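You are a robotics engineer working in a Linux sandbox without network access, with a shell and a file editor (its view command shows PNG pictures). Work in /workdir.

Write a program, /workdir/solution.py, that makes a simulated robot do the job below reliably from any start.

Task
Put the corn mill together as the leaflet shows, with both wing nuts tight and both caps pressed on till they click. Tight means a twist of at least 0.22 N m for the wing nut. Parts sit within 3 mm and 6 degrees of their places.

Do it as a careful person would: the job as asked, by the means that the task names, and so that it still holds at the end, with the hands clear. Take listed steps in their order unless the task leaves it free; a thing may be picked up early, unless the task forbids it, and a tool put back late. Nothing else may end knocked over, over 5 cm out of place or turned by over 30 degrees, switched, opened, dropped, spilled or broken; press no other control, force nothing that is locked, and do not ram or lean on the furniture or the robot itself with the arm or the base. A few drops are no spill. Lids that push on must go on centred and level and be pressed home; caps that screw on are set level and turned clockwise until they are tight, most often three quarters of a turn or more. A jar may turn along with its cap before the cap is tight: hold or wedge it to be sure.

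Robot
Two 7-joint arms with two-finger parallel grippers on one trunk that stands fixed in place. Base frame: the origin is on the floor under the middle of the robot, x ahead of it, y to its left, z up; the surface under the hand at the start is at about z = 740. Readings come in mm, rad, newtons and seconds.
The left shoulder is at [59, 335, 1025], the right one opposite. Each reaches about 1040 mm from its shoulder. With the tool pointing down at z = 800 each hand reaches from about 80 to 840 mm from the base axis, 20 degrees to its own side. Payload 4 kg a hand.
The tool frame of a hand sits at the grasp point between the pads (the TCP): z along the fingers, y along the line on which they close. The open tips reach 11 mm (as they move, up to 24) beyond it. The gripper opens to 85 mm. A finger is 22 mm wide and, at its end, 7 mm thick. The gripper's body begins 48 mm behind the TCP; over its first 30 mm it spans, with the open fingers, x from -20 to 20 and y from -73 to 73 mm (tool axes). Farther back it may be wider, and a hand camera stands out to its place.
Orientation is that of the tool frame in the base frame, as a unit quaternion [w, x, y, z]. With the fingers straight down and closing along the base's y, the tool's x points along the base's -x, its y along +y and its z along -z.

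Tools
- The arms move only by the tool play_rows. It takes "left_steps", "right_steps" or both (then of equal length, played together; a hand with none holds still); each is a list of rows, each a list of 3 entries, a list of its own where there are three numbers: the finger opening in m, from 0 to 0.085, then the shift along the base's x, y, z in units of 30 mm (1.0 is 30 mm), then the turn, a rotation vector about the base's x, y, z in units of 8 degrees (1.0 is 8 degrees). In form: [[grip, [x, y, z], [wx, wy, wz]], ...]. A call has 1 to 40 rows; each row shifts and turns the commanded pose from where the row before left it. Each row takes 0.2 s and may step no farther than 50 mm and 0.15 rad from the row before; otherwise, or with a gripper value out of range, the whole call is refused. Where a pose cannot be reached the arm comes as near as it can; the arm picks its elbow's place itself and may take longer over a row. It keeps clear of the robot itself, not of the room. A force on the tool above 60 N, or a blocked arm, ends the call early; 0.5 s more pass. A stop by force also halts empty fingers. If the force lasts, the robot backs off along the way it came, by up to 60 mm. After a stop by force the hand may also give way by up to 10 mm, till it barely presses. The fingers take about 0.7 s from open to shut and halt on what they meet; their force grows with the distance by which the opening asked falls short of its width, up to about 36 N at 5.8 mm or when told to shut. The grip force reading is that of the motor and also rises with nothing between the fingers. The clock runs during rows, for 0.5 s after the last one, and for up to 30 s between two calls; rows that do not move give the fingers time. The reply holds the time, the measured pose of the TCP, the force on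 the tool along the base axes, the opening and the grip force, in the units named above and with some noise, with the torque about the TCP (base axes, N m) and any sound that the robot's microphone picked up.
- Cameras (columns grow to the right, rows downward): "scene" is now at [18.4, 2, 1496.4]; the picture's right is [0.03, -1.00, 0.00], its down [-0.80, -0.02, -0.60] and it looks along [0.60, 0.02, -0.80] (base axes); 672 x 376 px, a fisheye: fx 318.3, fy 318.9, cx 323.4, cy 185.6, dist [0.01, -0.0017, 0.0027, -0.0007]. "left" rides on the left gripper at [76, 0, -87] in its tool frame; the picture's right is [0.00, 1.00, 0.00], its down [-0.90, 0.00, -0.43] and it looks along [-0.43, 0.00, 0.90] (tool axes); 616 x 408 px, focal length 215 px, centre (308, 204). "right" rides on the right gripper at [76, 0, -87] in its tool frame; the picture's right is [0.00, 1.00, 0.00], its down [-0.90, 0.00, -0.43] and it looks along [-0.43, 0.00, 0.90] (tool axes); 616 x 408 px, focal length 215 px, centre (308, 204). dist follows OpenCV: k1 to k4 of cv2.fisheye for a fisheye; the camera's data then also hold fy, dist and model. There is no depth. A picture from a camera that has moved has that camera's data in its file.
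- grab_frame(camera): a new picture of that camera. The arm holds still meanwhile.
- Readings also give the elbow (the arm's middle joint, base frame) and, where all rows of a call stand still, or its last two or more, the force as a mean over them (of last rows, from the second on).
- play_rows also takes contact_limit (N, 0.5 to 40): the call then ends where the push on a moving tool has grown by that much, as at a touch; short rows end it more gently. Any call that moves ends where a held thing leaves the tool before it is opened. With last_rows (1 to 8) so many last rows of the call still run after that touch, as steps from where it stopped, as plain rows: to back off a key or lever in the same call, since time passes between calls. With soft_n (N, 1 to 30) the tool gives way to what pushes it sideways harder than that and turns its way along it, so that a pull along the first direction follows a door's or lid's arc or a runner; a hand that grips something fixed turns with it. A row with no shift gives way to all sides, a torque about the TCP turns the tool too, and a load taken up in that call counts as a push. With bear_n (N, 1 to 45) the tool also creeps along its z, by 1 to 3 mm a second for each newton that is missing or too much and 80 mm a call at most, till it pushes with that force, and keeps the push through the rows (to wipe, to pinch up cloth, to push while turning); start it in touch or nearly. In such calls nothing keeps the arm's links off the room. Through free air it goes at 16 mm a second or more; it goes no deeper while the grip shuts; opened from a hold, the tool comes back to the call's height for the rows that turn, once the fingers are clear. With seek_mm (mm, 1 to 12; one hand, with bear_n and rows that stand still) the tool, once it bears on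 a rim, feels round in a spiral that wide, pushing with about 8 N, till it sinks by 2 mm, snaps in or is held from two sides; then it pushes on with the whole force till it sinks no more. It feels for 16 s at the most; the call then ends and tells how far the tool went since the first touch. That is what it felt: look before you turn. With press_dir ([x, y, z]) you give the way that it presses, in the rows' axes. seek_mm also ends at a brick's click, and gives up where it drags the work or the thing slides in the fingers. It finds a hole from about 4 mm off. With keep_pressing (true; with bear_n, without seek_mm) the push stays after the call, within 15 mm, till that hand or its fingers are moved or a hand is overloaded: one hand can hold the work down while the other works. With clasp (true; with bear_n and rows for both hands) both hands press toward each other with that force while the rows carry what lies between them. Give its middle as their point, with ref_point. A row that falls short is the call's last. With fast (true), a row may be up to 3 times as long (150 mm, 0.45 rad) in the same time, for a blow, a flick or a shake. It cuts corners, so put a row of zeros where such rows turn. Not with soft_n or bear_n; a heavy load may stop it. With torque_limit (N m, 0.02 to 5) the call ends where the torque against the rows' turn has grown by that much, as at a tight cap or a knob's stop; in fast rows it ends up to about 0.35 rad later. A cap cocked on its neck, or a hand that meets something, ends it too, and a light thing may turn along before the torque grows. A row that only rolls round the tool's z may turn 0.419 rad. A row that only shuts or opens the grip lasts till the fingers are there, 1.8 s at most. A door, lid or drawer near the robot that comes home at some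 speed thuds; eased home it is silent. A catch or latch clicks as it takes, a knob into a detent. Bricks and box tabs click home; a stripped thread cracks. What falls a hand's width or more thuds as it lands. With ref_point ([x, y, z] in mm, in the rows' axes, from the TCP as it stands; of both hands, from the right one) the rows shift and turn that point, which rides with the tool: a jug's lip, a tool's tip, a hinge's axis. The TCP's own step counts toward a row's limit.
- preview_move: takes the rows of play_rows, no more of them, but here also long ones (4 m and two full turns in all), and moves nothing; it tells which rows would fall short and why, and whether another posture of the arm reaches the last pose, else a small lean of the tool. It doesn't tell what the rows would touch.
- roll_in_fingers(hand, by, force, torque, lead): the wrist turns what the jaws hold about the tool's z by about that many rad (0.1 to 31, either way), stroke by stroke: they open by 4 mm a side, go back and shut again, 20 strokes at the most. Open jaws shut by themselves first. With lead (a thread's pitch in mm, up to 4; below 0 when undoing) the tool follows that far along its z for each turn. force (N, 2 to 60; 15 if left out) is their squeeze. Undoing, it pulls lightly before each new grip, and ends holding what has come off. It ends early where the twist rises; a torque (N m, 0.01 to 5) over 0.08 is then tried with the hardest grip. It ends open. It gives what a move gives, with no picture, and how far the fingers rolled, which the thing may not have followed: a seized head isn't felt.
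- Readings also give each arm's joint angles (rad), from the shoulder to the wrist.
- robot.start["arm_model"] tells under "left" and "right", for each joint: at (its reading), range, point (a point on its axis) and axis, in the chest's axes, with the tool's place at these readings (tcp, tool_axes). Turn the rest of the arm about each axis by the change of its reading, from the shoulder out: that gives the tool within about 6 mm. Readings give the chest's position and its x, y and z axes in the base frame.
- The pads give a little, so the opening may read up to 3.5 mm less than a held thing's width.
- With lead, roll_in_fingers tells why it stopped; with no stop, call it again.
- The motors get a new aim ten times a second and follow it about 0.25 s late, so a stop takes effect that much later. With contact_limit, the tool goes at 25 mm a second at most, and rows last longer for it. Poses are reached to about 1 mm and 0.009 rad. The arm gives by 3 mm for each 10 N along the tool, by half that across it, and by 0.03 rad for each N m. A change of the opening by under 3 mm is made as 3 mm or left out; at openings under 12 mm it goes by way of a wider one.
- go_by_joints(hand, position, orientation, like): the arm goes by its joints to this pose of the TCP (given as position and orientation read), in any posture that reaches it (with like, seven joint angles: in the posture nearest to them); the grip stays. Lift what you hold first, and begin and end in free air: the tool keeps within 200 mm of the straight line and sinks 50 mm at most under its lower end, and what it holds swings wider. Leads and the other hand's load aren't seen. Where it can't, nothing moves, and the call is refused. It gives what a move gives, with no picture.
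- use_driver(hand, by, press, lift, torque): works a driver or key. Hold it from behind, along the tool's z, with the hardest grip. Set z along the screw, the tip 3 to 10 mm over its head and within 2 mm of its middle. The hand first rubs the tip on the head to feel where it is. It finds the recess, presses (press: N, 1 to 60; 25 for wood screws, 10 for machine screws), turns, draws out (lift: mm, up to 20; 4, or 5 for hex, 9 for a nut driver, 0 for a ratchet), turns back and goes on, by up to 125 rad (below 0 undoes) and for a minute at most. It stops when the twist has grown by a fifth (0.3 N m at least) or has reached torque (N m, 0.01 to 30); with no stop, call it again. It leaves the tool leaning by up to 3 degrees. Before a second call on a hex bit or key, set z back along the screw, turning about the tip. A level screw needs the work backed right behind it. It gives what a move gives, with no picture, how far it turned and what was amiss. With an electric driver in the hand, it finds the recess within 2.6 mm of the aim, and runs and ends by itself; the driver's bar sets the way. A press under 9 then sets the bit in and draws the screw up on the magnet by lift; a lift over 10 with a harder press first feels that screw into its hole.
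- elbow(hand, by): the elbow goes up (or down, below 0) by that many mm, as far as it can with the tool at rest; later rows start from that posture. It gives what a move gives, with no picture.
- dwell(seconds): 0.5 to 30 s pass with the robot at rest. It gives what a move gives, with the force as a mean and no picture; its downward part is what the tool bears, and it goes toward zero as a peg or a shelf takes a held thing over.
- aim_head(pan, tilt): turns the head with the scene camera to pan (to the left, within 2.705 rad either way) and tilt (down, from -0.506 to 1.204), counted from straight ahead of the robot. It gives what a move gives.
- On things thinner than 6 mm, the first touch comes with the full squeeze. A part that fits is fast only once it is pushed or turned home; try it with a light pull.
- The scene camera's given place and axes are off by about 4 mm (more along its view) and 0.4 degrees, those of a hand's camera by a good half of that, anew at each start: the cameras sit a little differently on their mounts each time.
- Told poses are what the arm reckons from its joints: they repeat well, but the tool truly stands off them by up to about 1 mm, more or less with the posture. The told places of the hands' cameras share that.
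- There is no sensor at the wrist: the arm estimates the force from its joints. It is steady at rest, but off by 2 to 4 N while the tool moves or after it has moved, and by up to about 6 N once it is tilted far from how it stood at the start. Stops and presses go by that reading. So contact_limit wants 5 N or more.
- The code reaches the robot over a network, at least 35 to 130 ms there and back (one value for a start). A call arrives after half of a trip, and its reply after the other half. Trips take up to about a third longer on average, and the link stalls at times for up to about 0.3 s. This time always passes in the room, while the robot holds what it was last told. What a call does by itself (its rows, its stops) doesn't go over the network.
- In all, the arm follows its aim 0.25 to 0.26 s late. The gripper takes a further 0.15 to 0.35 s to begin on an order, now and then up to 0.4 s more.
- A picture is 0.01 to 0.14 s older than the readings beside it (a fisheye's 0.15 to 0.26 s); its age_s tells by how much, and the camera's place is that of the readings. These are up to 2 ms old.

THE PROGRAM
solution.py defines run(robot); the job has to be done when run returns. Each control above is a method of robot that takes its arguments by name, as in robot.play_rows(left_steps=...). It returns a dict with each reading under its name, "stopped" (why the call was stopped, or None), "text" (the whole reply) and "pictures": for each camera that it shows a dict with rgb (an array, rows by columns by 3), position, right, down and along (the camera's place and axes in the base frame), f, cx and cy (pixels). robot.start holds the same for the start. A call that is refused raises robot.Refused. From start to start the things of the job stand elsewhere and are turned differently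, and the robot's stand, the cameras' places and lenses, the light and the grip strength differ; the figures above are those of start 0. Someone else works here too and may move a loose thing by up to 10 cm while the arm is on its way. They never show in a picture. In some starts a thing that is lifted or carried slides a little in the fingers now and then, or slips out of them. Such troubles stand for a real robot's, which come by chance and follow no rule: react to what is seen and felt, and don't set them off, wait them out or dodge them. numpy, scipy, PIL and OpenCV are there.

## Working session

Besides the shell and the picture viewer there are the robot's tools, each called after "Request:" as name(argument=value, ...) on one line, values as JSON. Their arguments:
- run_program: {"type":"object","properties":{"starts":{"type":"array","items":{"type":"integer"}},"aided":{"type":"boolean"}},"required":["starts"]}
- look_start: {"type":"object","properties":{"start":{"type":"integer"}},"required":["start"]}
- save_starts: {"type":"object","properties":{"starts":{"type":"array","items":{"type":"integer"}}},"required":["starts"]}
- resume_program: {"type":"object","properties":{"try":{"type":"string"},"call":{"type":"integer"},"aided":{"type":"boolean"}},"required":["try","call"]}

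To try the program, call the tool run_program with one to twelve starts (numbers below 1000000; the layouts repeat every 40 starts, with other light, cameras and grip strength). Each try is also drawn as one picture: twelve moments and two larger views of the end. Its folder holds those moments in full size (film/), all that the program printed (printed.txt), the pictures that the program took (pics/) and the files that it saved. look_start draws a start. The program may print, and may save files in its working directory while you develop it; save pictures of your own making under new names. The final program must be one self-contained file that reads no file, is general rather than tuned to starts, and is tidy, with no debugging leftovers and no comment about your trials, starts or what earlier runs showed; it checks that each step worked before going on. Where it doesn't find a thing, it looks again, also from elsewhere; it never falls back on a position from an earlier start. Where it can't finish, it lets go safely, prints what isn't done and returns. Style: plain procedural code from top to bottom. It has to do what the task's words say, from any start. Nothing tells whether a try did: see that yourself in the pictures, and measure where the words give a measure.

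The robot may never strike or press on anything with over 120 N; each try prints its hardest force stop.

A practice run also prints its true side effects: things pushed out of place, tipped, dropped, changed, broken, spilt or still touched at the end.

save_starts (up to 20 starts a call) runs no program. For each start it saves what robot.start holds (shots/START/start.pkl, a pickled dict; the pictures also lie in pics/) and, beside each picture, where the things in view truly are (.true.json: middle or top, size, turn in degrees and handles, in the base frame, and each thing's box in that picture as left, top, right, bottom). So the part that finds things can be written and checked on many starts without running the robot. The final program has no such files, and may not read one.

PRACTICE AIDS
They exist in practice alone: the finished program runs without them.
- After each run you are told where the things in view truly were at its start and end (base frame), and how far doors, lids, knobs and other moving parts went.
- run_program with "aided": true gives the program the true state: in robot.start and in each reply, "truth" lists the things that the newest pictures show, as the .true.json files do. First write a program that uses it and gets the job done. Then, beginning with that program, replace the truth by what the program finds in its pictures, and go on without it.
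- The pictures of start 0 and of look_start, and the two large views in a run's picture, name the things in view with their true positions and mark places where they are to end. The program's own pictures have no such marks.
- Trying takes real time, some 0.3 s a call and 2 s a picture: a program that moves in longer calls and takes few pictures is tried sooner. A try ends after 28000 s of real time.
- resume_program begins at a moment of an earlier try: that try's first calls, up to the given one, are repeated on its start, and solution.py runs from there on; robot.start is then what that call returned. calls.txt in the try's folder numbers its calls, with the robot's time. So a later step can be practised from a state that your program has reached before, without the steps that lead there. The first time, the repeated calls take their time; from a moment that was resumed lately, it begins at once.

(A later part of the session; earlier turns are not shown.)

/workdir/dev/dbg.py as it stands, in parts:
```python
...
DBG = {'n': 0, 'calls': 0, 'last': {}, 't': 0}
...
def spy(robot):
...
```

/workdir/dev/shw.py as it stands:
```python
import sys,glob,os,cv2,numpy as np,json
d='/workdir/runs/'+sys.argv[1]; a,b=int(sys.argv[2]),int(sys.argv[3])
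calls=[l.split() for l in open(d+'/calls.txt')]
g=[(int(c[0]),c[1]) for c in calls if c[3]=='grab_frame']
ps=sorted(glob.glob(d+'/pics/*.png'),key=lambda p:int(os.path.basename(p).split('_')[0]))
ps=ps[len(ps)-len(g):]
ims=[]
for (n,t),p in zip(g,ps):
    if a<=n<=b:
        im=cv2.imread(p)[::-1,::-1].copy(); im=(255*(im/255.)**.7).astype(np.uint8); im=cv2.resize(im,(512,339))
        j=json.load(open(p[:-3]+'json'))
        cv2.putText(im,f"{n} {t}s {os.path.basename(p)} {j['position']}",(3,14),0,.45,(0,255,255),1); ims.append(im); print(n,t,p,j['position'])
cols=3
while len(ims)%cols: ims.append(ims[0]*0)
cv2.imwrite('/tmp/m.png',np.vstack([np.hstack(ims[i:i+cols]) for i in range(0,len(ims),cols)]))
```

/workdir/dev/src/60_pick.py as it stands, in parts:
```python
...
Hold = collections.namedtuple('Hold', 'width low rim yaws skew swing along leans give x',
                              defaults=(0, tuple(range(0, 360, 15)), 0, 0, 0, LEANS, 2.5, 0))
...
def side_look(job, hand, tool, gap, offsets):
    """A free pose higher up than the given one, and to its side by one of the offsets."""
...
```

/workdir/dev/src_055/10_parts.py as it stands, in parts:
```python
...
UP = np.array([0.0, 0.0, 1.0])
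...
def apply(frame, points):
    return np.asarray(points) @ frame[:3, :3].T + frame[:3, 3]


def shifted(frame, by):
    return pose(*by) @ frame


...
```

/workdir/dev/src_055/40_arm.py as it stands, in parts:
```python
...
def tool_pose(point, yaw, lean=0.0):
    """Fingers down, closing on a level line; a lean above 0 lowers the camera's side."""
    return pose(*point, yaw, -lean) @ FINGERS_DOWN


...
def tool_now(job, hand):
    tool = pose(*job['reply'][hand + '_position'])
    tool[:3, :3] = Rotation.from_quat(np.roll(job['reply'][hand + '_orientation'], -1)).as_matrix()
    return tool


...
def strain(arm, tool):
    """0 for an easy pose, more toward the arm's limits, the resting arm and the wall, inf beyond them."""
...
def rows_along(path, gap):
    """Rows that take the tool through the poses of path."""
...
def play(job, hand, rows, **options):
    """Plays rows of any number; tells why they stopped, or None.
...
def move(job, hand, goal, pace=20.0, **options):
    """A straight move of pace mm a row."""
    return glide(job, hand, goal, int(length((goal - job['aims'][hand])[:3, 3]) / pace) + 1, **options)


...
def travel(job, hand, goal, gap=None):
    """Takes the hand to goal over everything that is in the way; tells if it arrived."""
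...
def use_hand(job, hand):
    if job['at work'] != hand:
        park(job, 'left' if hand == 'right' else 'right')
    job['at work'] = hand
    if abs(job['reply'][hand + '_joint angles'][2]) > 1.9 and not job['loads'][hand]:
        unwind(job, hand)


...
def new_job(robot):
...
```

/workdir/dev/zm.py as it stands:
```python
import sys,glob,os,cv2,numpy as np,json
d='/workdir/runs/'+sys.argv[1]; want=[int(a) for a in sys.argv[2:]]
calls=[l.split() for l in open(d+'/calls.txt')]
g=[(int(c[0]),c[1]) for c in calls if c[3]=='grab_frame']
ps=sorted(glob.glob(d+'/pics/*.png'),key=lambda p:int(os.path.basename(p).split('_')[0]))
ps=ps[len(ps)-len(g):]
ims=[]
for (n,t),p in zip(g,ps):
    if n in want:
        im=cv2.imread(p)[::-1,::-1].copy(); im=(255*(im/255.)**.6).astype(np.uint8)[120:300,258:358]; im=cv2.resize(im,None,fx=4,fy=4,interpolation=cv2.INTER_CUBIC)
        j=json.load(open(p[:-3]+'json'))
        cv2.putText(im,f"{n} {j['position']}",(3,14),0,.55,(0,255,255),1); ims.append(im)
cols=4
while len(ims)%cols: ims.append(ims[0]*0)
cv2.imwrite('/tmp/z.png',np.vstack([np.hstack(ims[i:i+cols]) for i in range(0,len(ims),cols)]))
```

View /tmp/z.png

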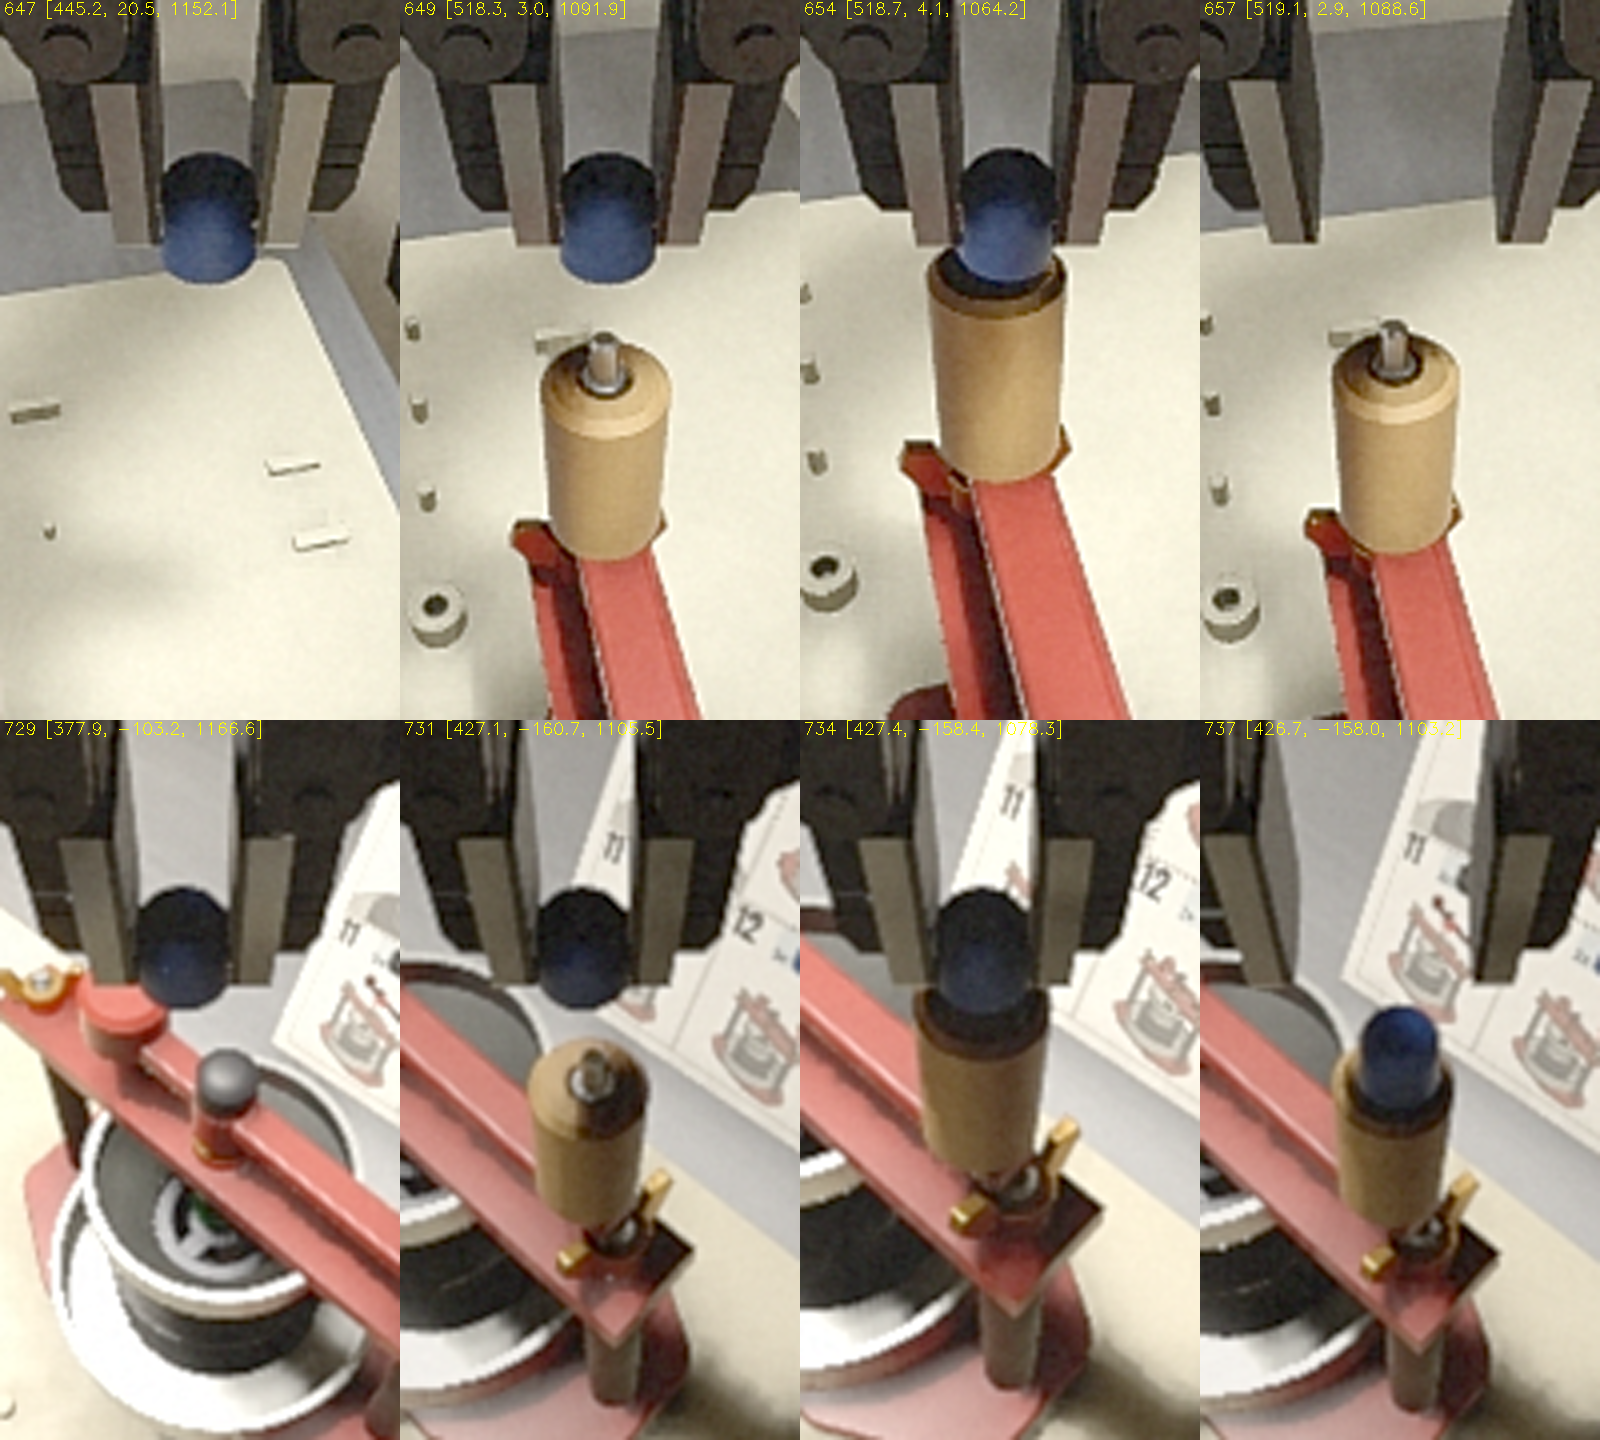

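```bash
cd /workdir/dev; python3 shw.py 055_start2020 620 640 | cut -c1-100; python3 zm.py 055_start2020 650 653 659 693 718 722 733 790; cat sl; ls ../runs | sed 's/_start.*//' | uniq -c | tail -22 | tr '\n' ' '
```

```text
620 1369.9 /workdir/runs/055_start2020/pics/677_left.png [769.2, 50.9, 1217.8]
622 1371.4 /workdir/runs/055_start2020/pics/679_left.png [734.8, -15.9, 1157.5]
626 1376.7 /workdir/runs/055_start2020/pics/683_left.png [736.2, -17.7, 1131.9]
629 1390.6 /workdir/runs/055_start2020/pics/686_left.png [739.9, -15.8, 1131.6]
632 1404.4 /workdir/runs/055_start2020/pics/689_left.png [745.1, -11.0, 1112.2]
635 1415.9 /workdir/runs/055_start2020/pics/693_left.png [741.2, -7.6, 1077.8]
638 1431.3 /workdir/runs/055_start2020/pics/696_left.png [749.7, -0.9, 1075.4]
#!/bin/bash
# sl RUN 'start pattern' lines
awk "/$2/{p=1} p" /workdir/runs/$1/log.txt | grep -v "inf None\|try \|askew\|measured\|on guide${X:+\|$X}" | sed 's/; the commanded.*//; s/stopped in row \([0-9]*\) ([a-z]* hand): the /STOP\1 /; s/ on the tool changed by.*//; s/ tilt 0.0//g' | cut -c1-${W:-150} | head -${3:-40}
      1 034      10 035       1 036       1 037       1 038       1 039       1 040       1 041       1 042       1 043       1 044      12 045       1 046       1 047      12 048      12 049       1 050      12 051      12 052       1 053       1 054      12 055 
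```

View /tmp/z.png

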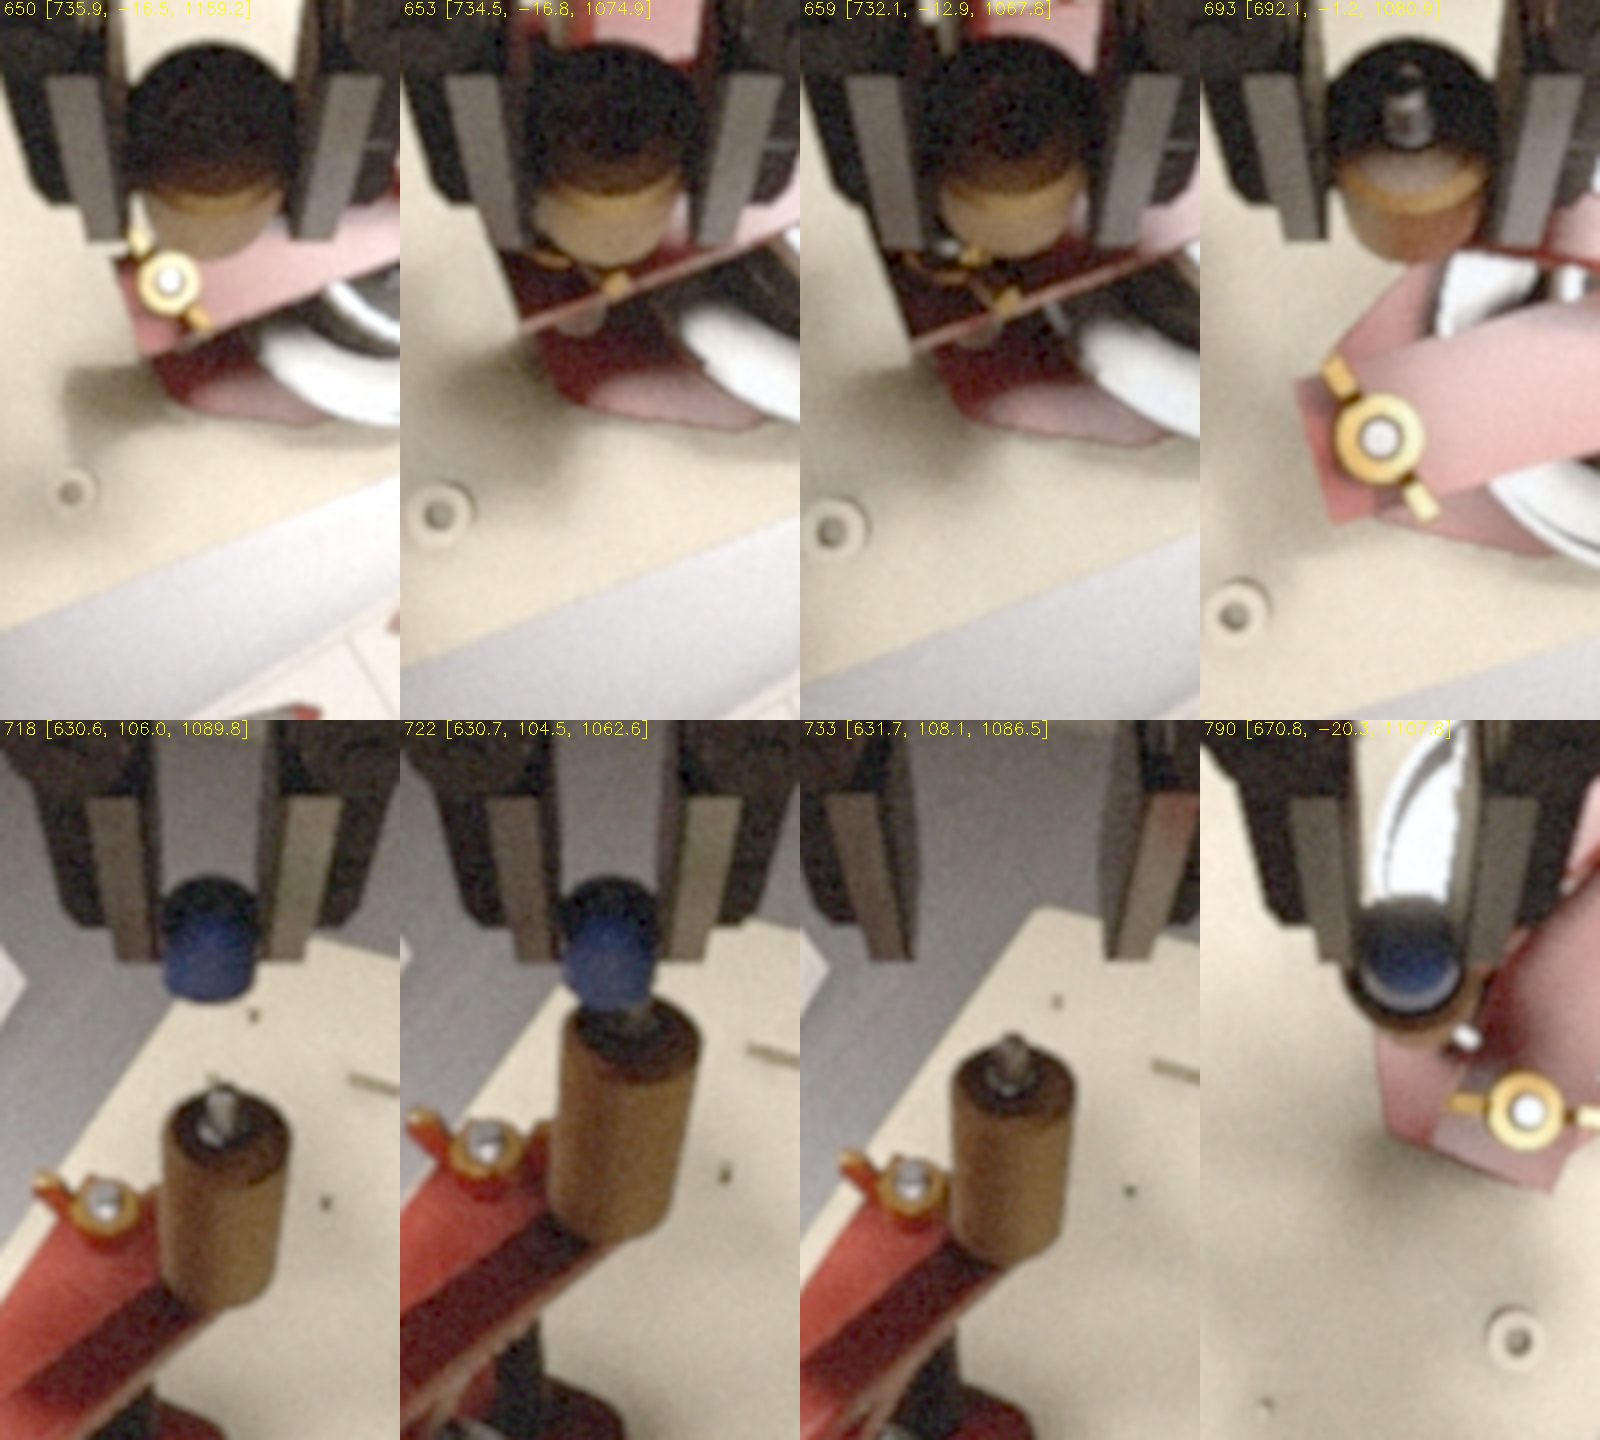

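```bash
cd /workdir/dev; cat dbg.py t_main.py | head -90; W=220 ./sl $(ls ../runs | grep 051_ | head -1) '== step 17' 60
```

```text
np.set_printoptions(precision=2, suppress=True, linewidth=200, legacy='1.25')
DBG = {'n': 0, 'calls': 0, 'last': {}, 't': 0}
KNOWN = ('t:', 'left_', 'right_', 'chest', 'head pan', 'left joints', 'right joints', 'stops so far', 'hardest press')


import copyreg
copyreg.pickle(Hold, lambda hold: (tuple, (list(hold),)))


def tilt_of(frame):
    return np.degrees(np.arccos(np.clip(frame[2, 2], -1, 1)))


def note(*a):
    def f(x):
        if isinstance(x, np.ndarray) and x.shape == (4, 4):
            return '<%.1f %.1f %.1f yaw %.1f tilt %.1f>' % (*x[:3, 3], heading_of(x), tilt_of(x))
        if isinstance(x, (float, np.floating)):
            return '%.4g' % x
        if isinstance(x, tuple):
            return '(' + ' '.join(map(f, x)) + ')'
        return ' '.join(str(x).split()) if isinstance(x, np.ndarray) else str(x)
    with open('log.txt', 'a') as o:
        o.write(' '.join(map(f, a)) + '\n')


def spy(robot):
    class Spy:
        start = robot.start
        Refused = robot.Refused
        def __getattr__(self, name):
            def call(**k):
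                DBG['made'] = DBG.get('made', 0) + 1
                assert DBG['made'] < MOST, 'call budget'
                r = getattr(robot, name)(**k)
                DBG['calls'] += 1
                DBG['last'] = r
                DBG['t'] = r.get('t', DBG['t'])
                return r
            return call
    return Spy()


def trace(job, control, arguments):
    r = job['reply']
    hand = arguments.get('hand') or ('left' if 'left_steps' in arguments or arguments.get('camera') == 'left' else 'right')
    options = {k: v for k, v in arguments.items() if not k.endswith('_steps') and k not in ('hand', 'camera', 'by')}
    with open('arm.txt', 'a') as o:
        o.write('%d %s %s %s %s\n' % (DBG['calls'], control, hand, ' '.join(map(str, r[hand + '_joint angles'])), ' '.join('%.0f' % v for v in (r[hand + '_elbow'] if job['mat'] is None else apply(inverse(job['mat']), r[hand + '_elbow'])))))
    extra = [l for l in r['text'].split('\n') if l and not l.startswith(KNOWN) and (control != 'grab_frame' or 'heard' in l)]
    if options or extra or r['stopped']:
        note('    #%d' % DBG['calls'], r['t'], hand[0], ' '.join('%s=%s' % (k[:4], v) for k, v in options.items() if k not in ('press_dir', 'ref_point')), np.array(r[hand + '_position']), 'yaw %.1f' % yaw_of(tool_now(job, hand)), 'F', np.array(r[hand + '_force']), 'Tz', r[hand + '_torque'][2], 'gap', r[hand + '_finger_gap'], '|', ' / '.join(extra)[:300])


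def keep(job, hand, picture, view):
    DBG['n'] += 1
    view['n'] = DBG['n']
    p = dict(picture, rgb=cv2.imencode('.png', picture['rgb'])[1])
    pickle.dump(dict(picture=p, hand=hand, tool=view['tool'], gap=view['gap'], mount=job['mounts'].get(hand, np.eye(4)), truth=DBG['last'].get('truth'), call=DBG['calls'],
                     things=[dict(t) for t in job['things']]), open('v%03d.pkl' % DBG['n'], 'wb'))


def checkpoint(job, step):
    i = job['done']
    tag = '%d%s' % (i, 'h' if any(job['loads'].values()) else '')
    DBG[tag] = DBG.get(tag, 0) + 1
    note('== step', tag, step.kind, 'call', DBG['calls'], 't', DBG['t'])
    pickle.dump(({k: v for k, v in job.items() if k not in ('robot', 'reply')}, i, DBG['calls'], DBG['n']), open('ck%s%s.pkl' % (tag, '_%d' % DBG[tag] if DBG[tag] > 1 else ''), 'wb'))
def restore(job):
    import base64
    if STATE:
        state, first, DBG['calls'], DBG['n'] = pickle.loads(base64.b64decode(STATE)); job.update(state)
        for t in job['things']:
            if 'hold' in t: t['hold'] = Hold(*t['hold'])
    else:
        survey(job)


def run(robot):
    import traceback
    robot = spy(robot); job = new_job(robot)
    try:
        restore(job)
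        rest = STEPS[LAST + 1:]; del STEPS[LAST + 1:]
        assemble(job)
        if rest: checkpoint(job, rest[0])
        else:
            look_at(job, 'right', job['base']['pose'][:3, 3] + 170 * UP, 230, (180, 150), (55, 50, 45, 40))
== step 17 grip call 629 t 1368
   plan grip 4.043 (right 24 48.87 20 0 44) <677.3 -27.8 932.0 yaw 4.1>
   sight grip [168] 1.17 [0.8] <734.9 -308.9 750.0 yaw 0.0> [0.08 0.38 0. ]
   sight grip [168, 169] 1.11 [0.79 0.71] <735.5 -309.0 750.0 yaw 0.0> [ 0.56 -0.04 0. ]
    #643 1405 r cont=9 [ 733.1 -311.1 795.8] yaw 48.9 F [-0.8 0.1 2. ] Tz 0.11 gap 44.1 | 
   gripped grip 170 23.2 moved [ 0.04 0.47 -0. ] held [13.58 0.03 44.44] 0.51
== step 17h grip call 646 t 1409
   load 172 slide 0.5 gain 0 
    #652 1423 r cont=9 [676.7 -30.7 974.7] yaw 52.4 F [ 0.7 -2.5 6.3] Tz 0.03 gap 23.2 | 
   lower 182 -> 178.3 [ 0.94 -1.65]
   load 173 slide -0.5 gain 0 
   home 174 0.8197
== step 18 blue cap call 657 t 1427
   plan blue cap 4.644 (right 14.4 258.9 -20 0 34.4) <678.9 -27.2 976.0 yaw -26.1>
   sight blue cap [177] 1.14 [0.8] <547.8 -301.5 750.0 yaw 0.0> [-0.03 0.55 0. ]
   sight blue cap [177, 178] 1.08 [0.81 0.7 ] <548.1 -301.5 750.0 yaw 0.0> [ 0.3 -0.03 0. ]
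    #671 1465 r cont=9 [ 547.8 -303.5 778.9] yaw -101.0 F [ 0.1 -1.2 0.9] Tz 0.14 gap 34.8 | 
   gripped blue cap 179 14.8 moved [ 0.36 0.31 -0. ] held [-7.16 0.15 28.13] 0.5
== step 18h blue cap call 674 t 1468
   load 181 slide -12 gain -0.01 
    #680 1479 r cont=9 [ 677.9 -30.9 1004. ] yaw -127.3 F [-0.5 -1.9 2.4] Tz 0 gap 14.8 | STOP18 force
   lower 226 -> 225.1 [ 1.22 -1.18]
   load 182 slide 2.5 gain 0.02 
   home 183 0.8795
    #688 1488 r cont=8 [ 677. -31. 1013.4] yaw -127.5 F [ 1.1 -2.3 5.2] Tz 0.08 gap 0 | 
    #689 1490 r bear=10 [ 677.5 -30.6 1013.2] yaw -127.5 F [-0.4 -3.4 8.7] Tz 0.03 gap 0 | 
   pressed 10 [ 0.67 -1.33 -3.08]
    #690 1492 r bear=15 [ 677.5 -30.6 1013. ] yaw -127.4 F [-0.8 -3.4 14.7] Tz 0.05 gap 0 | 
   pressed 15 [ 0.67 -1.33 -3.28]
    #691 1493 r bear=20 [ 677.8 -30.2 1012.7] yaw -127.5 F [-1.7 -3.9 19.9] Tz 0.05 gap 0 | 
   pressed 20 [ 0.97 -0.93 -3.58]
    #692 1495 r bear=25 [ 677.4 -30.4 1011.7] yaw -127.5 F [-2. -4.6 24.6] Tz 0.04 gap 0 | heard: snap
   pressed 25 [ 0.57 -1.13 -4.58]
   swing -2.354
    #703 1531 l cont=8 [665.4 108.7 971.4] yaw 150.0 F [-0.8 1. 1.7] Tz 0.05 gap 0 | STOP9 force
    #704 1532 l bear=10 [665.1 110. 970.5] yaw 150.1 F [-1.3 3.3 10.2] Tz 0.07 gap 0 | 
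   pressed 10 [-0.02 1.46 -0.19]
   swing -2.311
```

```bash
cd /workdir/dev; grep -n "# DBG" src/70_fit_on.py; grep -v "# DBG" src/80*.py | awk '/def press_on/{p=1} p'; grep -n "'crank'\|'grip'\|'blue cap'" src/10_parts.py src/5*.py src/4*.py
```

```text
79:    note('   measured', kind, views[-1]['n'], apply(fitted, [PIN_X * (kind == 'crank'), 0, HEIGHTS[kind]]) - apply(frame, [PIN_X * (kind == 'crank'), 0, HEIGHTS[kind]]), fitted if kind == 'base' else inverse(job['base']['pose']) @ fitted, round(match(views, kind, fitted, known_things(job, *things)), 2))  # DBG
103:    note('   lean', [view['n'] for view in views], spindle['pose'][:2, 2] * 133, match(views, 'spindle', spindle['pose'], known_things(job, spindle)), match(views, 'spindle', upright, known_things(job, spindle)))  # DBG
140:        note('   post', (frame - post)[:2, 3], round(match(views, 'post', frame, known_things(job, guide)), 2))  # DBG
154:    note('   mill moved?', found, (found - frame)[:2, 3], match(views, 'base', found), match(views, 'base', frame))  # DBG
177:    note('   load', view['n'], 'slide', (slid - frame)[2, 3], 'gain', round(match(views, kind, slid, others) - match(views, kind, stayed, others), 2), 'SLID' * int(match(views, kind, slid, others) > match(views, kind, stayed, others) + 0.17))  # DBG
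187:            note('   TIPPED', turn_between(frame, tipped), (tipped - frame)[:3, 3], match(views, kind, tipped, others), match(views, kind, frame, others))  # DBG
264:        note('   lower', step.seat, '->', round(load_height(job, hand), 1), (load_pose(job, hand) - seat_pose(job, step, load_height(job, hand)))[:2, 3])  # DBG
306:            note('   sought', round(load_height(job, hand), 1), (load_pose(job, hand) - seat_pose(job, step, load_height(job, hand)))[:2, 3])  # DBG
318:    note('   true', shift[:2], turn)  # DBG
348:        note('   home', views[0]['n'], likeness(views, step.kind, frame, others))  # DBG
def press_on(job, top, most):
    """Presses on a point with the shut fingers, harder and harder till something clicks; tells the force."""
    hand, slant, yaw = easiest_slant(job, top)
    use_hand(job, hand)
    yaw += np.clip(wrap(yaw_of(job['aims'][hand]) - yaw), -90, 90)
    tool = turned(tool_pose(top + (tip_reach(0) + 2) * UP, yaw), slant, top)
    if not travel(job, hand, shifted(tool, 12 * UP)):
        raise Trouble('the hand did not get over the crank')
    set_grip(job, hand, 0.0)
    heard = len(job['sounds'])
    move(job, hand, shifted(tool, -6 * UP), 2, contact_limit=8)
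    for force in range(10, most + 1, 5):
        bear(job, hand, force, still_rows(0, 6))
        if {'snap', 'click'} & set(job['sounds'][heard:]):
            break
    rise(job, hand, 25, 3)
    set_grip(job, hand, 60.0)
    return force


def press_cap(job, cap, most):
    return press_on(job, apply(cap['pose'], HEIGHTS[cap['kind']] * UP), most)


def snap_on(job, cap):
    """Presses a cap home; a push on the crank's pin may lever the cap on its hub loose again."""
    caps = fitted_things(job, *CAPS)
    cap['force'] = press_cap(job, cap, 15 if clicks(job) >= len(caps) else 45)
    for other in caps:
        if other is not cap and 'pop' in job['sounds']:
            press_cap(job, other, min(other['force'] + 5, 45))
    if clicks(job) < len(caps):
        raise Trouble(f"the {cap['kind']} does not click")


def level_crank(job):
    """Presses lightly on the counterweight if the push on its pin has left the crank drooping."""
    for force, droop in ((10, 2), (15, 2.7)):
        crank = crank_group(job)[0]
        if apply(crank['pose'], [PIN_X, 0, 0])[2] < crank['seat'][2, 3] - droop:
            press_on(job, apply(crank['pose'], [WEIGHT_X, 0, 34]), force)
            swing_crank(job)
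    if clicks(job) < len(CAPS):
        raise Trouble('a cap has come loose again')
src/10_parts.py:149:    'crank': [block(148, 13.8, 15.2, 22, 26), rod(15.6, 11.7, 33.8, WEIGHT_X), rod(11, 0, 22),
src/10_parts.py:152:    'grip': [rod(11.7, 1, 43.2), hole(rod(4.2, -1, 45))],
src/10_parts.py:153:    'blue cap': [rod(7.1, 0, 12), rod(7.1, 12, 14.3, top=5)],
src/10_parts.py:269:HULLS['grip'][:, 2] = np.interp(HULLS['grip'][:, 2], (1, 43.2), (0, 44))
src/40_arm.py:175:    job['grip'][hand] = rows[-1][0] * 1000
src/40_arm.py:187:    return play(job, hand, rows_along(path, job['grip'][hand]), **options)
src/40_arm.py:201:    return play(job, hand, rows_along(path, job['grip'][hand]), contact_limit=9)
src/40_arm.py:214:    rows = rows or still_rows(job['grip'][hand], 3)
src/40_arm.py:274:    gap = job['grip'][hand] if gap is None else gap
src/40_arm.py:354:           'grip': dict.fromkeys(SIDES, 85.0), 'loads': dict.fromkeys(SIDES),
```

```bash
cd /workdir/runs; for r in 035_* 045_* 048_* 049_* 051_*; do echo -n "$r: "; awk '/== step 17h/{p=1} p' $r/log.txt | awk '/== step 18h/{printf " || "} /cont=9/{f=$0; sub(/.*F \[/,"",f); sub(/\].*/,"",f); n=split(f,a," "); F=a[n]} /lower 2|lower 182/{s=$0; sub(/.*-> /,"",s); gsub(/ +/," ",s); printf "%s F%s; ", s, F} /sought/{printf "S "} /TROUBLE|Trying/{printf "!! "}'; echo; done | cut -c1-260
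```

```text
035_start81: 178 [-0.07 -2.6 ] F7.6;  || !!  || 225.6 [ 0.73 -0.97] F4.2; 
035_start83: 179 [ 1.01 -1.52] F2.2;  || 224.9 [ 1.22 -0.86] F0.6; 
035_start84: 
035_start88: 177.7 [ 0.39 -1.58] F6.8;  || !! !!  || 224.4 [-0.06 -1.81] F2.6; 
035_start90: 
035_start92: !! 179 [ 0.55 -0.88] F2.4;  || 226.5 [ 0.72 -1.35] F1.4; 
035_start94: 
035_start95: 
035_start97: 181.1 [ 1.8 -0.08] F2.5;  || 231.3 [ 0.2 -0.5] F2.9; 231.1 [-0.01 -0.24] F2.8; 231.2 [ 1.65 -0.01] F3.2; 231.1 [1.77 0.06] F2.5; 231.3 [0.09 1.12] F1.4; 231.2 [0.2 1.23] F2.4; 231.3 [-0.65 0.32] F1.5; 231.2 [-0.48 0.39] F2.1; 231 [-0.25 -1.67] F2.
035_start98: 178 [ 2.56 -1.44] F7.3;  || !! !! !! 
045_start122: 179.1 [ 2.24 -0.46] F9.5;  || 225.5 [ 1.07 -1.13] F4.8; 
045_start130: 179.2 [ 0.09 -1.71] F1.7;  || 224.8 [ 0.83 -0.66] F2.8; 
045_start133: 179.6 [ 0.84 -0.86] F0.8;  || 225 [ 0.27 -2.32] F2.; 
045_start134: 178.8 [ 1.7 -1.67] F10.;  || 224.7 [ 0.71 -1.65] F4.3; 
045_start135: 180.1 [ 0.83 -0.63] F3.9;  || 224.9 [ 1.07 -1.82] F2.6; 
045_start136: 208.8 [ 0.7 -0.95] F0.8; 180.5 [ 0.17 -0.7 ] F3.;  || 225.5 [ 0.98 -1.33] F2.8; 
045_start20: 220.5 [-0.19 -4.01] F0.1; 179.3 [ 0.96 -1.83] F5.2;  || 224.9 [ 0.69 -1.86] F4.5; 
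045_start21: 
045_start22: 179.5 [ 1.24 -1.52] F4.7;  || 225.5 [ 1.47 -1.24] F2.5; 
045_start23: 180.3 [ 0.05 -0.97] F0.7;  || 225.1 [ 0.72 -1.37] F3.4; 
045_start24: 177.5 [ 1.63 -1.09] F6.5;  || 223.5 [ 1.04 -2.25] F7.4; 
045_start25: 179.4 [ 0.43 -1.66] F3.1;  || 225.1 [ 0.52 -1.41] F2.7; 
048_start160: 
048_start161: 178.8 [-0.31 -1.46] F5.;  || 224.8 [ 1.06 -1.87] F3.4; !! 
048_start163: 178.6 [ 3. -0.99] F6.5;  || 231.6 [ 0.82 -1.42] F2.; 231.3 [ 0.53 -0.94] F0.1; 230.9 [0.61 0.67] F2.6; 231 [1.52 0.99] F2.2; 231 [0.23 0.64] F1.6; 231 [1.13 0.84] F2.; 230.7 [-0.85 1.78] F1.4; 228.1 [-1.1 3.12] F2.5; !!  || 231.6 [ 0.82 -0.36] F2
048_start164: 223.5 [ 1.04 -1.44] F2.1; 222.5 [-0.18 -2.22] F3.2; S  || 224.8 [ 0.93 -1.85] F3.7; 
048_start165: 
048_start166: 180.4 [ 1.84 -0.73] F1.3;  || 225.7 [ 1.13 -1.57] F-0.4; 
048_start167: 180.5 [ 1.05 -0.29] F3.1;  || 225.9 [ 0.93 -0.87] F3.8; 
048_start168: 179.1 [ 0.59 -1.17] F3.5;  || 224.8 [ 0.3 -2. ] F3.2; 
048_start169: 177.5 [ 0.9 -1.43] F6.5;  || 224.8 [ 2.19 -1.56] F3.6; 
048_start171: 177.9 [ 0.31 -2.94] F8.3;  || 225.4 [ 0.05 -1.66] F2.7; 
048_start172: 180.1 [ 1.31 -0.2 ] F2.6;  || 225 [ 0.74 -1.72] F2.6; 
048_start181: 179 [ 0.86 -1.2 ] F8.8;  || 224.7 [ 1.39 -1.76] F1.4; 
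049_start26: 
049_start27: 223.4 [-0.03 -0.23] F1.9; 180 [ 0.62 -1.06] F2.6;  || 224.9 [ 0.88 -1.7 ] F3.2; !! 
049_start28: 178.1 [ 1.6 -2.27] F8.7;  || 221.9 [ 1.44 -2.53] F8.4; 221.8 [ 3.47 -1.41] F8.3; 229.2 [2.16 0.01] F2.4; 221.7 [ 2.24 -1.12] F8.6; 229.2 [0.69 0.01] F3.7; 223.4 [ 1.16 -0.36] F4.7; 
049_start29: 179.4 [ 1.25 -1.21] F3.;  || 232.2 [ 1.51 -1.46] F3.7; 225.9 [ 0.2 -1.4] F3.4; 
049_start30: 179.7 [ 1.36 -0.16] F2.3;  || 231.9 [ 0.74 -1.86] F3.8; 226.1 [ 0.67 -0.7 ] F2.3; 
049_start31: 179.6 [ 1.39 -0.78] F2.4;  || 224.9 [ 1.47 -1.34] F3.6; 
049_start32: 221.5 [ 1.91 -3.44] F1.; 220.9 [ 2.15 -3.72] F1.3; S 175.6 [ 2.4 -3.23] F7.2;  || 223.2 [ 1.61 -1.75] F2.3; 
049_start33: 179.1 [ 0.74 -1.02] F9.;  || 223.5 [ 1.66 -1.97] F9.1; 
049_start34: 178.9 [ 0.04 -1.87] F0.8;  || 225.2 [ 1.02 -1.89] F0.3; 
049_start35: 179.8 [ 1. -0.9] F2.2;  || 230.5 [ 0.59 -4.15] F2.3; 223.7 [ 1.66 -3.55] F7.6; 
049_start36: 179.3 [ 0.84 -0.97] F2.5;  || 224.2 [ 1.51 -3.14] F1.1; 
049_start37: 179.3 [ 1.39 -0.73] F3.;  || 225.6 [ 0.83 -1.66] F3.1; 
051_start200: 178.3 [ 0.94 -1.65] F6.3;  || 225.1 [ 1.22 -1.18] F2.4; 
051_start203: 178.4 [ 0.53 -0.96] F7.;  || 224.6 [ 0.67 -1.59] F2.3; 
051_start205: 178.4 [ 0.45 -1.45] F6.;  || 224.5 [ 0.89 -1.3 ] F3.9; 
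051_start206: 179.5 [ 0.19 -0.78] F2.8;  || 225 [ 1.14 -1.64] F2.1; !! 
051_start211: 220.8 [ 0.81 -3.09] F1.5; 178.7 [ 0.67 -1.9 ] F7.1;  || 224.7 [ 0.88 -2.06] F0.2; 
051_start218: 180.7 [1.55 0.36] F1.5;  || 225.3 [ 1.29 -1.31] F2.8; 
051_start223: 177.8 [ 1.42 -2.84] F7.7;  || 224.6 [ 0.5 -2.07] F2.8; 
051_start38: 211 [0.11 0.17] F-0.2; 180.3 [ 0.85 -0.6 ] F2.2;  || 225 [ 0.92 -2.05] F2.4; 
051_start39: 220.3 [ 0.55 -3.44] F-0.6; 178.6 [ 0.65 -3.21] F4.8;  || 232.1 [ 1. -1.04] F2.8; 225.8 [ 0.7 -0.63] F2.1; 
051_start66: 220.4 [ 0.12 -3.85] F0.1; 179.1 [ 0.47 -2.24] F0.6;  || 224.5 [ 0.22 -2.1 ] F2.9; 
051_start67: 180.3 [0.81 0.27] F1.1;  || 225.2 [ 1.46 -1.52] F4.5; 
051_start72: 222.8 [ 1.67 -3.89] F2.; 219.5 [ 1.62 -4.59] F-0.5; 180.3 [-0.28 -0.81] F1.2;  || 229.4 [ 0.49 -1.5 ] F0.7; 225.7 [ 0.35 -0.71] F2.5; 
```

```bash
cd /workdir/dev; grep -v "# DBG" src/40_arm.py | sed -n 140,300p
```

```text
    return [[gap / 1000, [0, 0, 0], [0, 0, 0]]] * count


def between(a, b, share):
    return shifted(turned(a, turn_between(a, b) * share, a[:3, 3]), (b - a)[:3, 3] * share)


def lose_sight(thing):
    """Takes note that a part has to be looked for again, first where it last was."""
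    thing.update({'pose': None, 'fitted': False, 'last place': middle_of(thing['kind'], thing['pose'])})


def lose_load(job, hand):
    """Takes note that the held part has fallen, somewhere under the hand."""
    thing, job['loads'][hand] = job['loads'][hand], None
    lose_sight(thing)
    rise(job, hand, 50)
    raise Trouble(f"the {thing['kind']} slipped out of the fingers")


def play(job, hand, rows, **options):
    """Plays rows of any number; tells why they stopped, or None.

    The arm comes to rest a little off its aim, differently each time, so moves
    begin from the aim, which the readings correct only in part.
    """
    for first in range(0, len(rows), 40):
        if ask(job, 'play_rows', **{hand + '_steps': rows[first:first + 40]}, **options)['stopped']:
            break
    aim, tool = job['aims'][hand], tool_now(job, hand)
    for _, shift, turn in rows:
        aim = shifted(turned(aim, 8 * np.array(turn), aim[:3, 3]), 30 * np.array(shift))
    off = length((tool - aim)[:3, 3]) > 2.5 or length(turn_between(aim, tool)) > 1
    job['aims'][hand] = between(aim, tool, 1 if off or 'bear_n' in options or job['reply']['stopped'] else 0.3)
    job['grip'][hand] = rows[-1][0] * 1000
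    load = job['loads'][hand]
    if load:
        load['pose'] = tool @ load['held']
        if 'left the tool' in str(job['reply']['stopped']):
            lose_load(job, hand)
    return job['reply']['stopped']


def glide(job, hand, goal, count, **options):
    """A straight move in count rows."""
    path = [between(job['aims'][hand], goal, share) for share in np.linspace(0, 1, count + 1)]
    return play(job, hand, rows_along(path, job['grip'][hand]), **options)


def move(job, hand, goal, pace=20.0, **options):
    """A straight move of pace mm a row."""
    return glide(job, hand, goal, int(length((goal - job['aims'][hand])[:3, 3]) / pace) + 1, **options)


def descend(job, hand, goal):
    """A straight move that is slow at its end and stops at a touch."""
    start = job['aims'][hand]
    far = length((goal - start)[:3, 3])
    left = [rest for rest in (*range(400, 4, -4), 4, 2.5, 1.2) if rest < far]
    path = [start, *(between(goal, start, rest / far) for rest in left), goal]
    return play(job, hand, rows_along(path, job['grip'][hand]), contact_limit=9)


def rise(job, hand, by, pace=12.0):
    move(job, hand, within_reach(job['arms'][hand], shifted(job['aims'][hand], by * UP)), pace)


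def set_grip(job, hand, gap):
    play(job, hand, still_rows(gap, 1))


def bear(job, hand, force, rows=None, **options):
    """Presses straight down with that force."""
    rows = rows or still_rows(job['grip'][hand], 3)
    return play(job, hand, rows, bear_n=force, press_dir=[0, 0, -1], **options)


def arch(arm, start, goal, turn, height):
    """Three lists of poses: up from start to the height, over with the turn, and down to goal."""
    a, b = start[:3, 3], goal[:3, 3]
    corners = np.array([[*a, 0], [*a[:2], max(a[2], height), 0], [*b[:2], max(b[2], height), 1], [*b, 1]])
    lean, upright = lean_of(goal) - lean_of(start), min(abs(turn) / 90, 1)
    legs = []
    for first, last in zip(corners, corners[1:]):
        angle = np.hypot(turn, lean) * (last[3] - first[3])
        count = int(np.ceil(max(length(last[:3] - first[:3]) / 34, angle / 6.3) - 0.02))
        legs.append([])
        for share in np.linspace(0, 1, count + 1)[1:]:
            *point, done = first + (last - first) * (share - 0.05 * np.sin(2 * np.pi * share))
            leaning = (lean_of(start) + lean * done) * (1 - upright * np.sin(np.pi * done))
            legs[-1].append(within_reach(arm, tool_pose(point, yaw_of(start) + turn * done, leaning)))
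    return legs


def free_path(job, hand, goal, gap):
    """The lowest path to goal that keeps well clear of all things; failing that the clearest, or None."""
    arm, load, start = job['arms'][hand], job['loads'][hand], job['aims'][hand]
    roll = arm['roll sign'] * np.degrees(job['reply'][hand + '_joint angles'][6])
    bearings = [np.degrees(np.arctan2(*to_wrist(arm, tool)[1::-1])) for tool in (start, goal)]
    rough = posture(arm, goal)[3] - roll + bearings[1] - bearings[0]
    turn = rough + wrap(yaw_of(goal) - yaw_of(start) - rough)
    least = min(start[2, 3], goal[2, 3])
    if length((goal - start)[:2, 3]) > 160:
        hang = max(tool[2, 3] - lowest(load['kind'], tool @ load['held']) for tool in (start, goal)) if load else 25
        least = max(least, MAT + 90 + hang)
    cloud, best = obstacles(job), (-np.inf, None)
    at_ends = [clearance(cloud, tool, gap, load) for tool in (start, goal)]
    for height in np.arange(least, max(least + 1, 1140), 15):
        up, over, down = arch(arm, start, goal, turn, height)
        path = [start, *up, *over, *down, goal]
        over = [path[len(up)], *over]
        over += [between(a, b, 0.5) for a, b in zip(over, over[1:])]
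        wanted = ((up, min(at_ends[0], 8) - 3), (over, 18), (down, min(at_ends[1], 8) - 3))
        spare = min(clearance(cloud, tool, gap, load) - room for leg, room in wanted for tool in leg)
        if spare >= 0:
            return path
        if spare > best[0] + 1:
            best = (spare, path)
    return best[1] if best[0] > -14 else None


def raise_elbow(job, hand):
    """The elbow wanders sideways as the hand turns; brings it back up, away from the wall."""
    arm = job['arms'][hand]
    for _ in range(3):
        way = arm['shoulder'] + to_elbow(arm, to_wrist(arm, tool_now(job, hand))) - job['reply'][hand + '_elbow']
        if length(way) > 70 and way[2] > 3:
            ask(job, 'elbow', hand=hand, by=float(way[2] + 3))


def travel(job, hand, goal, gap=None):
    """Takes the hand to goal over everything that is in the way; tells if it arrived."""
    gap = job['grip'][hand] if gap is None else gap
    for _ in range(3):
        raise_elbow(job, hand)
        path = None if is_too_far(job['arms'][hand], goal) else free_path(job, hand, goal, gap)
        if path is None:
            return False
        rows = rows_along(path, gap)
        stages = 1 + int(sum(8 * length(np.array(turn)) for _, _, turn in rows) / 150)
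        for stage in np.array_split(range(len(rows)), stages):
            if play(job, hand, [rows[i] for i in stage]):
                return False
            raise_elbow(job, hand)
        tool = tool_now(job, hand)
        if length((tool - goal)[:3, 3]) < 4 and length(turn_between(tool, goal)) < 2:
            return True
        if length(np.array(job['reply'][hand + '_force'])[:2]) > 12:
            break
    return False


def choose_rests(job):
    """Gives each hand a place to rest, high up beyond its end of the mat, that the other keeps away from."""
    for hand, other in itertools.permutations(SIDES):
        arm, x = job['arms'][hand], -SIDES[hand] * (ROOM - 30)
        shoulder = apply(inverse(job['mat']), arm['shoulder'])
        y = shoulder[1] + np.sqrt(max(350 ** 2 - (x - shoulder[0]) ** 2, 200 ** 2))
        arm['rest'] = tool_pose(apply(job['mat'], [x, y, 350]), 150 * SIDES[hand])
        arm['mat'] = job['mat']
        job['arms'][other]['neighbour'] = np.linspace(arm['shoulder'], arm['rest'][:3, 3], 8)
```

```bash
cd /workdir/dev; sed -n 1,12p t_main.py >/dev/null; cat > t_sag.py <<'E'
def restore(job):
    import base64
    state, first, DBG['calls'], DBG['n'] = pickle.loads(base64.b64decode(STATE)); job.update(state)
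    for t in job['things']:
        if 'hold' in t: t['hold'] = Hold(*t['hold'])


def run(robot):
    robot = spy(robot); job = new_job(robot); restore(job)
    rng = np.random.default_rng(1); out = []
    for hand in ('right', 'left'):
        use_hand(job, hand); n = 0
        while n < 30:
            goal = tool_pose([rng.uniform(470, 680), rng.uniform(-120, 80) + 100 * (hand == 'left'), 1075], rng.uniform(0, 360), rng.choice([-20, 0, 20]))
            if strain(job['arms'][hand], goal) > 6: continue
            look = side_look(job, hand, goal, 20, (75, -75))
            travel(job, hand, look, 20); 
            if not travel(job, hand, goal, 20): continue
            n += 1
            tip = lambda f: apply(f, [0, 0, 28])
            rec = [hand, goal, tip(tool_now(job, hand)) - tip(goal)]
            goal = shifted(goal, [*rng.normal(0, 0.7, 2), 0])
            g1 = shifted(goal, -14 * UP); move(job, hand, g1)
            rec += [tip(tool_now(job, hand)) - tip(g1), tip(job['aims'][hand]) - tip(g1)]
            hs = np.r_[-17, -20, -23, -24, -25]
            aside = (job['aims'][hand] - g1)[:3, 3] * [1, 1, 0]
            path = [shifted(goal, h * UP + aside * s) for h, s in zip(hs, [0.5, 0, 0, 0, 0])]
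            play(job, hand, rows_along([job['aims'][hand], *path], 20), contact_limit=9)
            rec += [tip(tool_now(job, hand)) - tip(path[-1])]
            out.append(rec)
    pickle.dump(out, open('sag.pkl', 'wb'))
E
python3 build.py from=051_start200:18 t_sag.py; grep -n "def side_look" -A14 src/60_pick.py
```

```text
resume 051_start200 call 657
2888 lines
237:def side_look(job, hand, tool, gap, offsets):
238-    """A free pose higher up than the given one, and to its side by one of the offsets."""
239-    arm, cloud = job['arms'][hand], obstacles(job)
240-    tools = [within_reach(arm, shifted(tool, up * UP + offset * tool[:3, 1]))
241-             for up in (60, 100, 140, 180) for offset in offsets]
242-    costs = [min(strain(arm, variant), 50) + variant[2, 3] / 30
243-             + max(0, 25 - clearance(cloud, variant, gap, job['loads'][hand])) ** 2 / 5 for variant in tools]
244-    return tools[np.argmin(costs)]
245-
246-
247-def is_holding(job, hand, hold):
248-    return hold.width - hold.give < gap_now(job, hand) < hold.width + 3
249-
250-
251-def approach(job, thing, grasp, hover):
```

Request:
resume_program(try="051_start200", call=657)

```text
start 200: the program ran to its end; ended at 1949 s after 266 calls; force stops 0; side effects: none; picture: runs/056_start200/film.png
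truly, at the start (base frame, mm): corn mill base middle [671.0, 63.0, 832.0], turned -86.0 degrees; masa pan middle [670.0, 478.0, 768.0], turned 22.0 degrees; furrowed bed stone middle [695.0, 262.0, 769.0], turned -86.0 degrees; bronze bush middle [577.0, 116.0, 760.0], turned 92.0 degrees; bronze bush middle [574.0, 76.0, 760.0], turned 81.0 degrees; steel spindle middle [733.0, -103.0, 822.0], turned -86.0 degrees; runner stone middle [502.0, 435.0, 769.0], turned 15.0 degrees; feed worm middle [561.0, 176.0, 765.0], turned -114.0 degrees; corn hopper middle [480.0, 277.0, 780.0], turned -142.0 degrees; spacer tube middle [737.0, -163.0, 811.0], turned -86.0 degrees; spacer tube middle [740.0, -218.0, 811.0], turned -86.0 degrees; bridge bar middle [503.0, 31.0, 762.0], turned -86.0 degrees; washer middle [515.0, -148.0, 758.0], turned -86.0 degrees; washer middle [518.0, -198.0, 758.0], turned -86.0 degrees; crank arm middle [658.0, -192.0, 788.0], turned -86.0 degrees; wooden crank grip middle [736.0, -309.0, 772.0], turned 32.0 degrees
truly, at the end (base frame, mm): corn mill base middle [671.0, 63.0, 832.0], turned -86.0 degrees; masa pan middle [671.0, 62.0, 784.0], turned 26.0 degrees; furrowed bed stone middle [671.0, 63.0, 793.0], turned -83.0 degrees; bronze bush middle [670.0, 62.0, 896.0], turned 116.0 degrees; bronze bush middle [671.0, 63.0, 810.0], turned 168.0 degrees; runner stone middle [670.0, 63.0, 817.0], turned 98.0 degrees; feed worm middle [670.0, 63.0, 852.0], turned -178.0 degrees; corn hopper middle [671.0, 63.0, 852.0], turned 168.0 degrees; spacer tube middle [678.0, -35.0, 827.0], turned -87.0 degrees; spacer tube middle [664.0, 160.0, 827.0], turned -132.0 degrees; bridge bar middle [670.0, 62.0, 893.0], turned -86.0 degrees; washer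 middle [677.0, -36.0, 899.0], turned 143.0 degrees; washer middle [664.0, 160.0, 899.0], turned -71.0 degrees; crank arm middle [672.0, 45.0, 948.0], turned -84.0 degrees; wooden crank grip middle [679.0, -27.0, 953.0], turned 37.0 degrees; wing nut middle [664.0, 160.0, 909.0], turned 30.0 degrees
```

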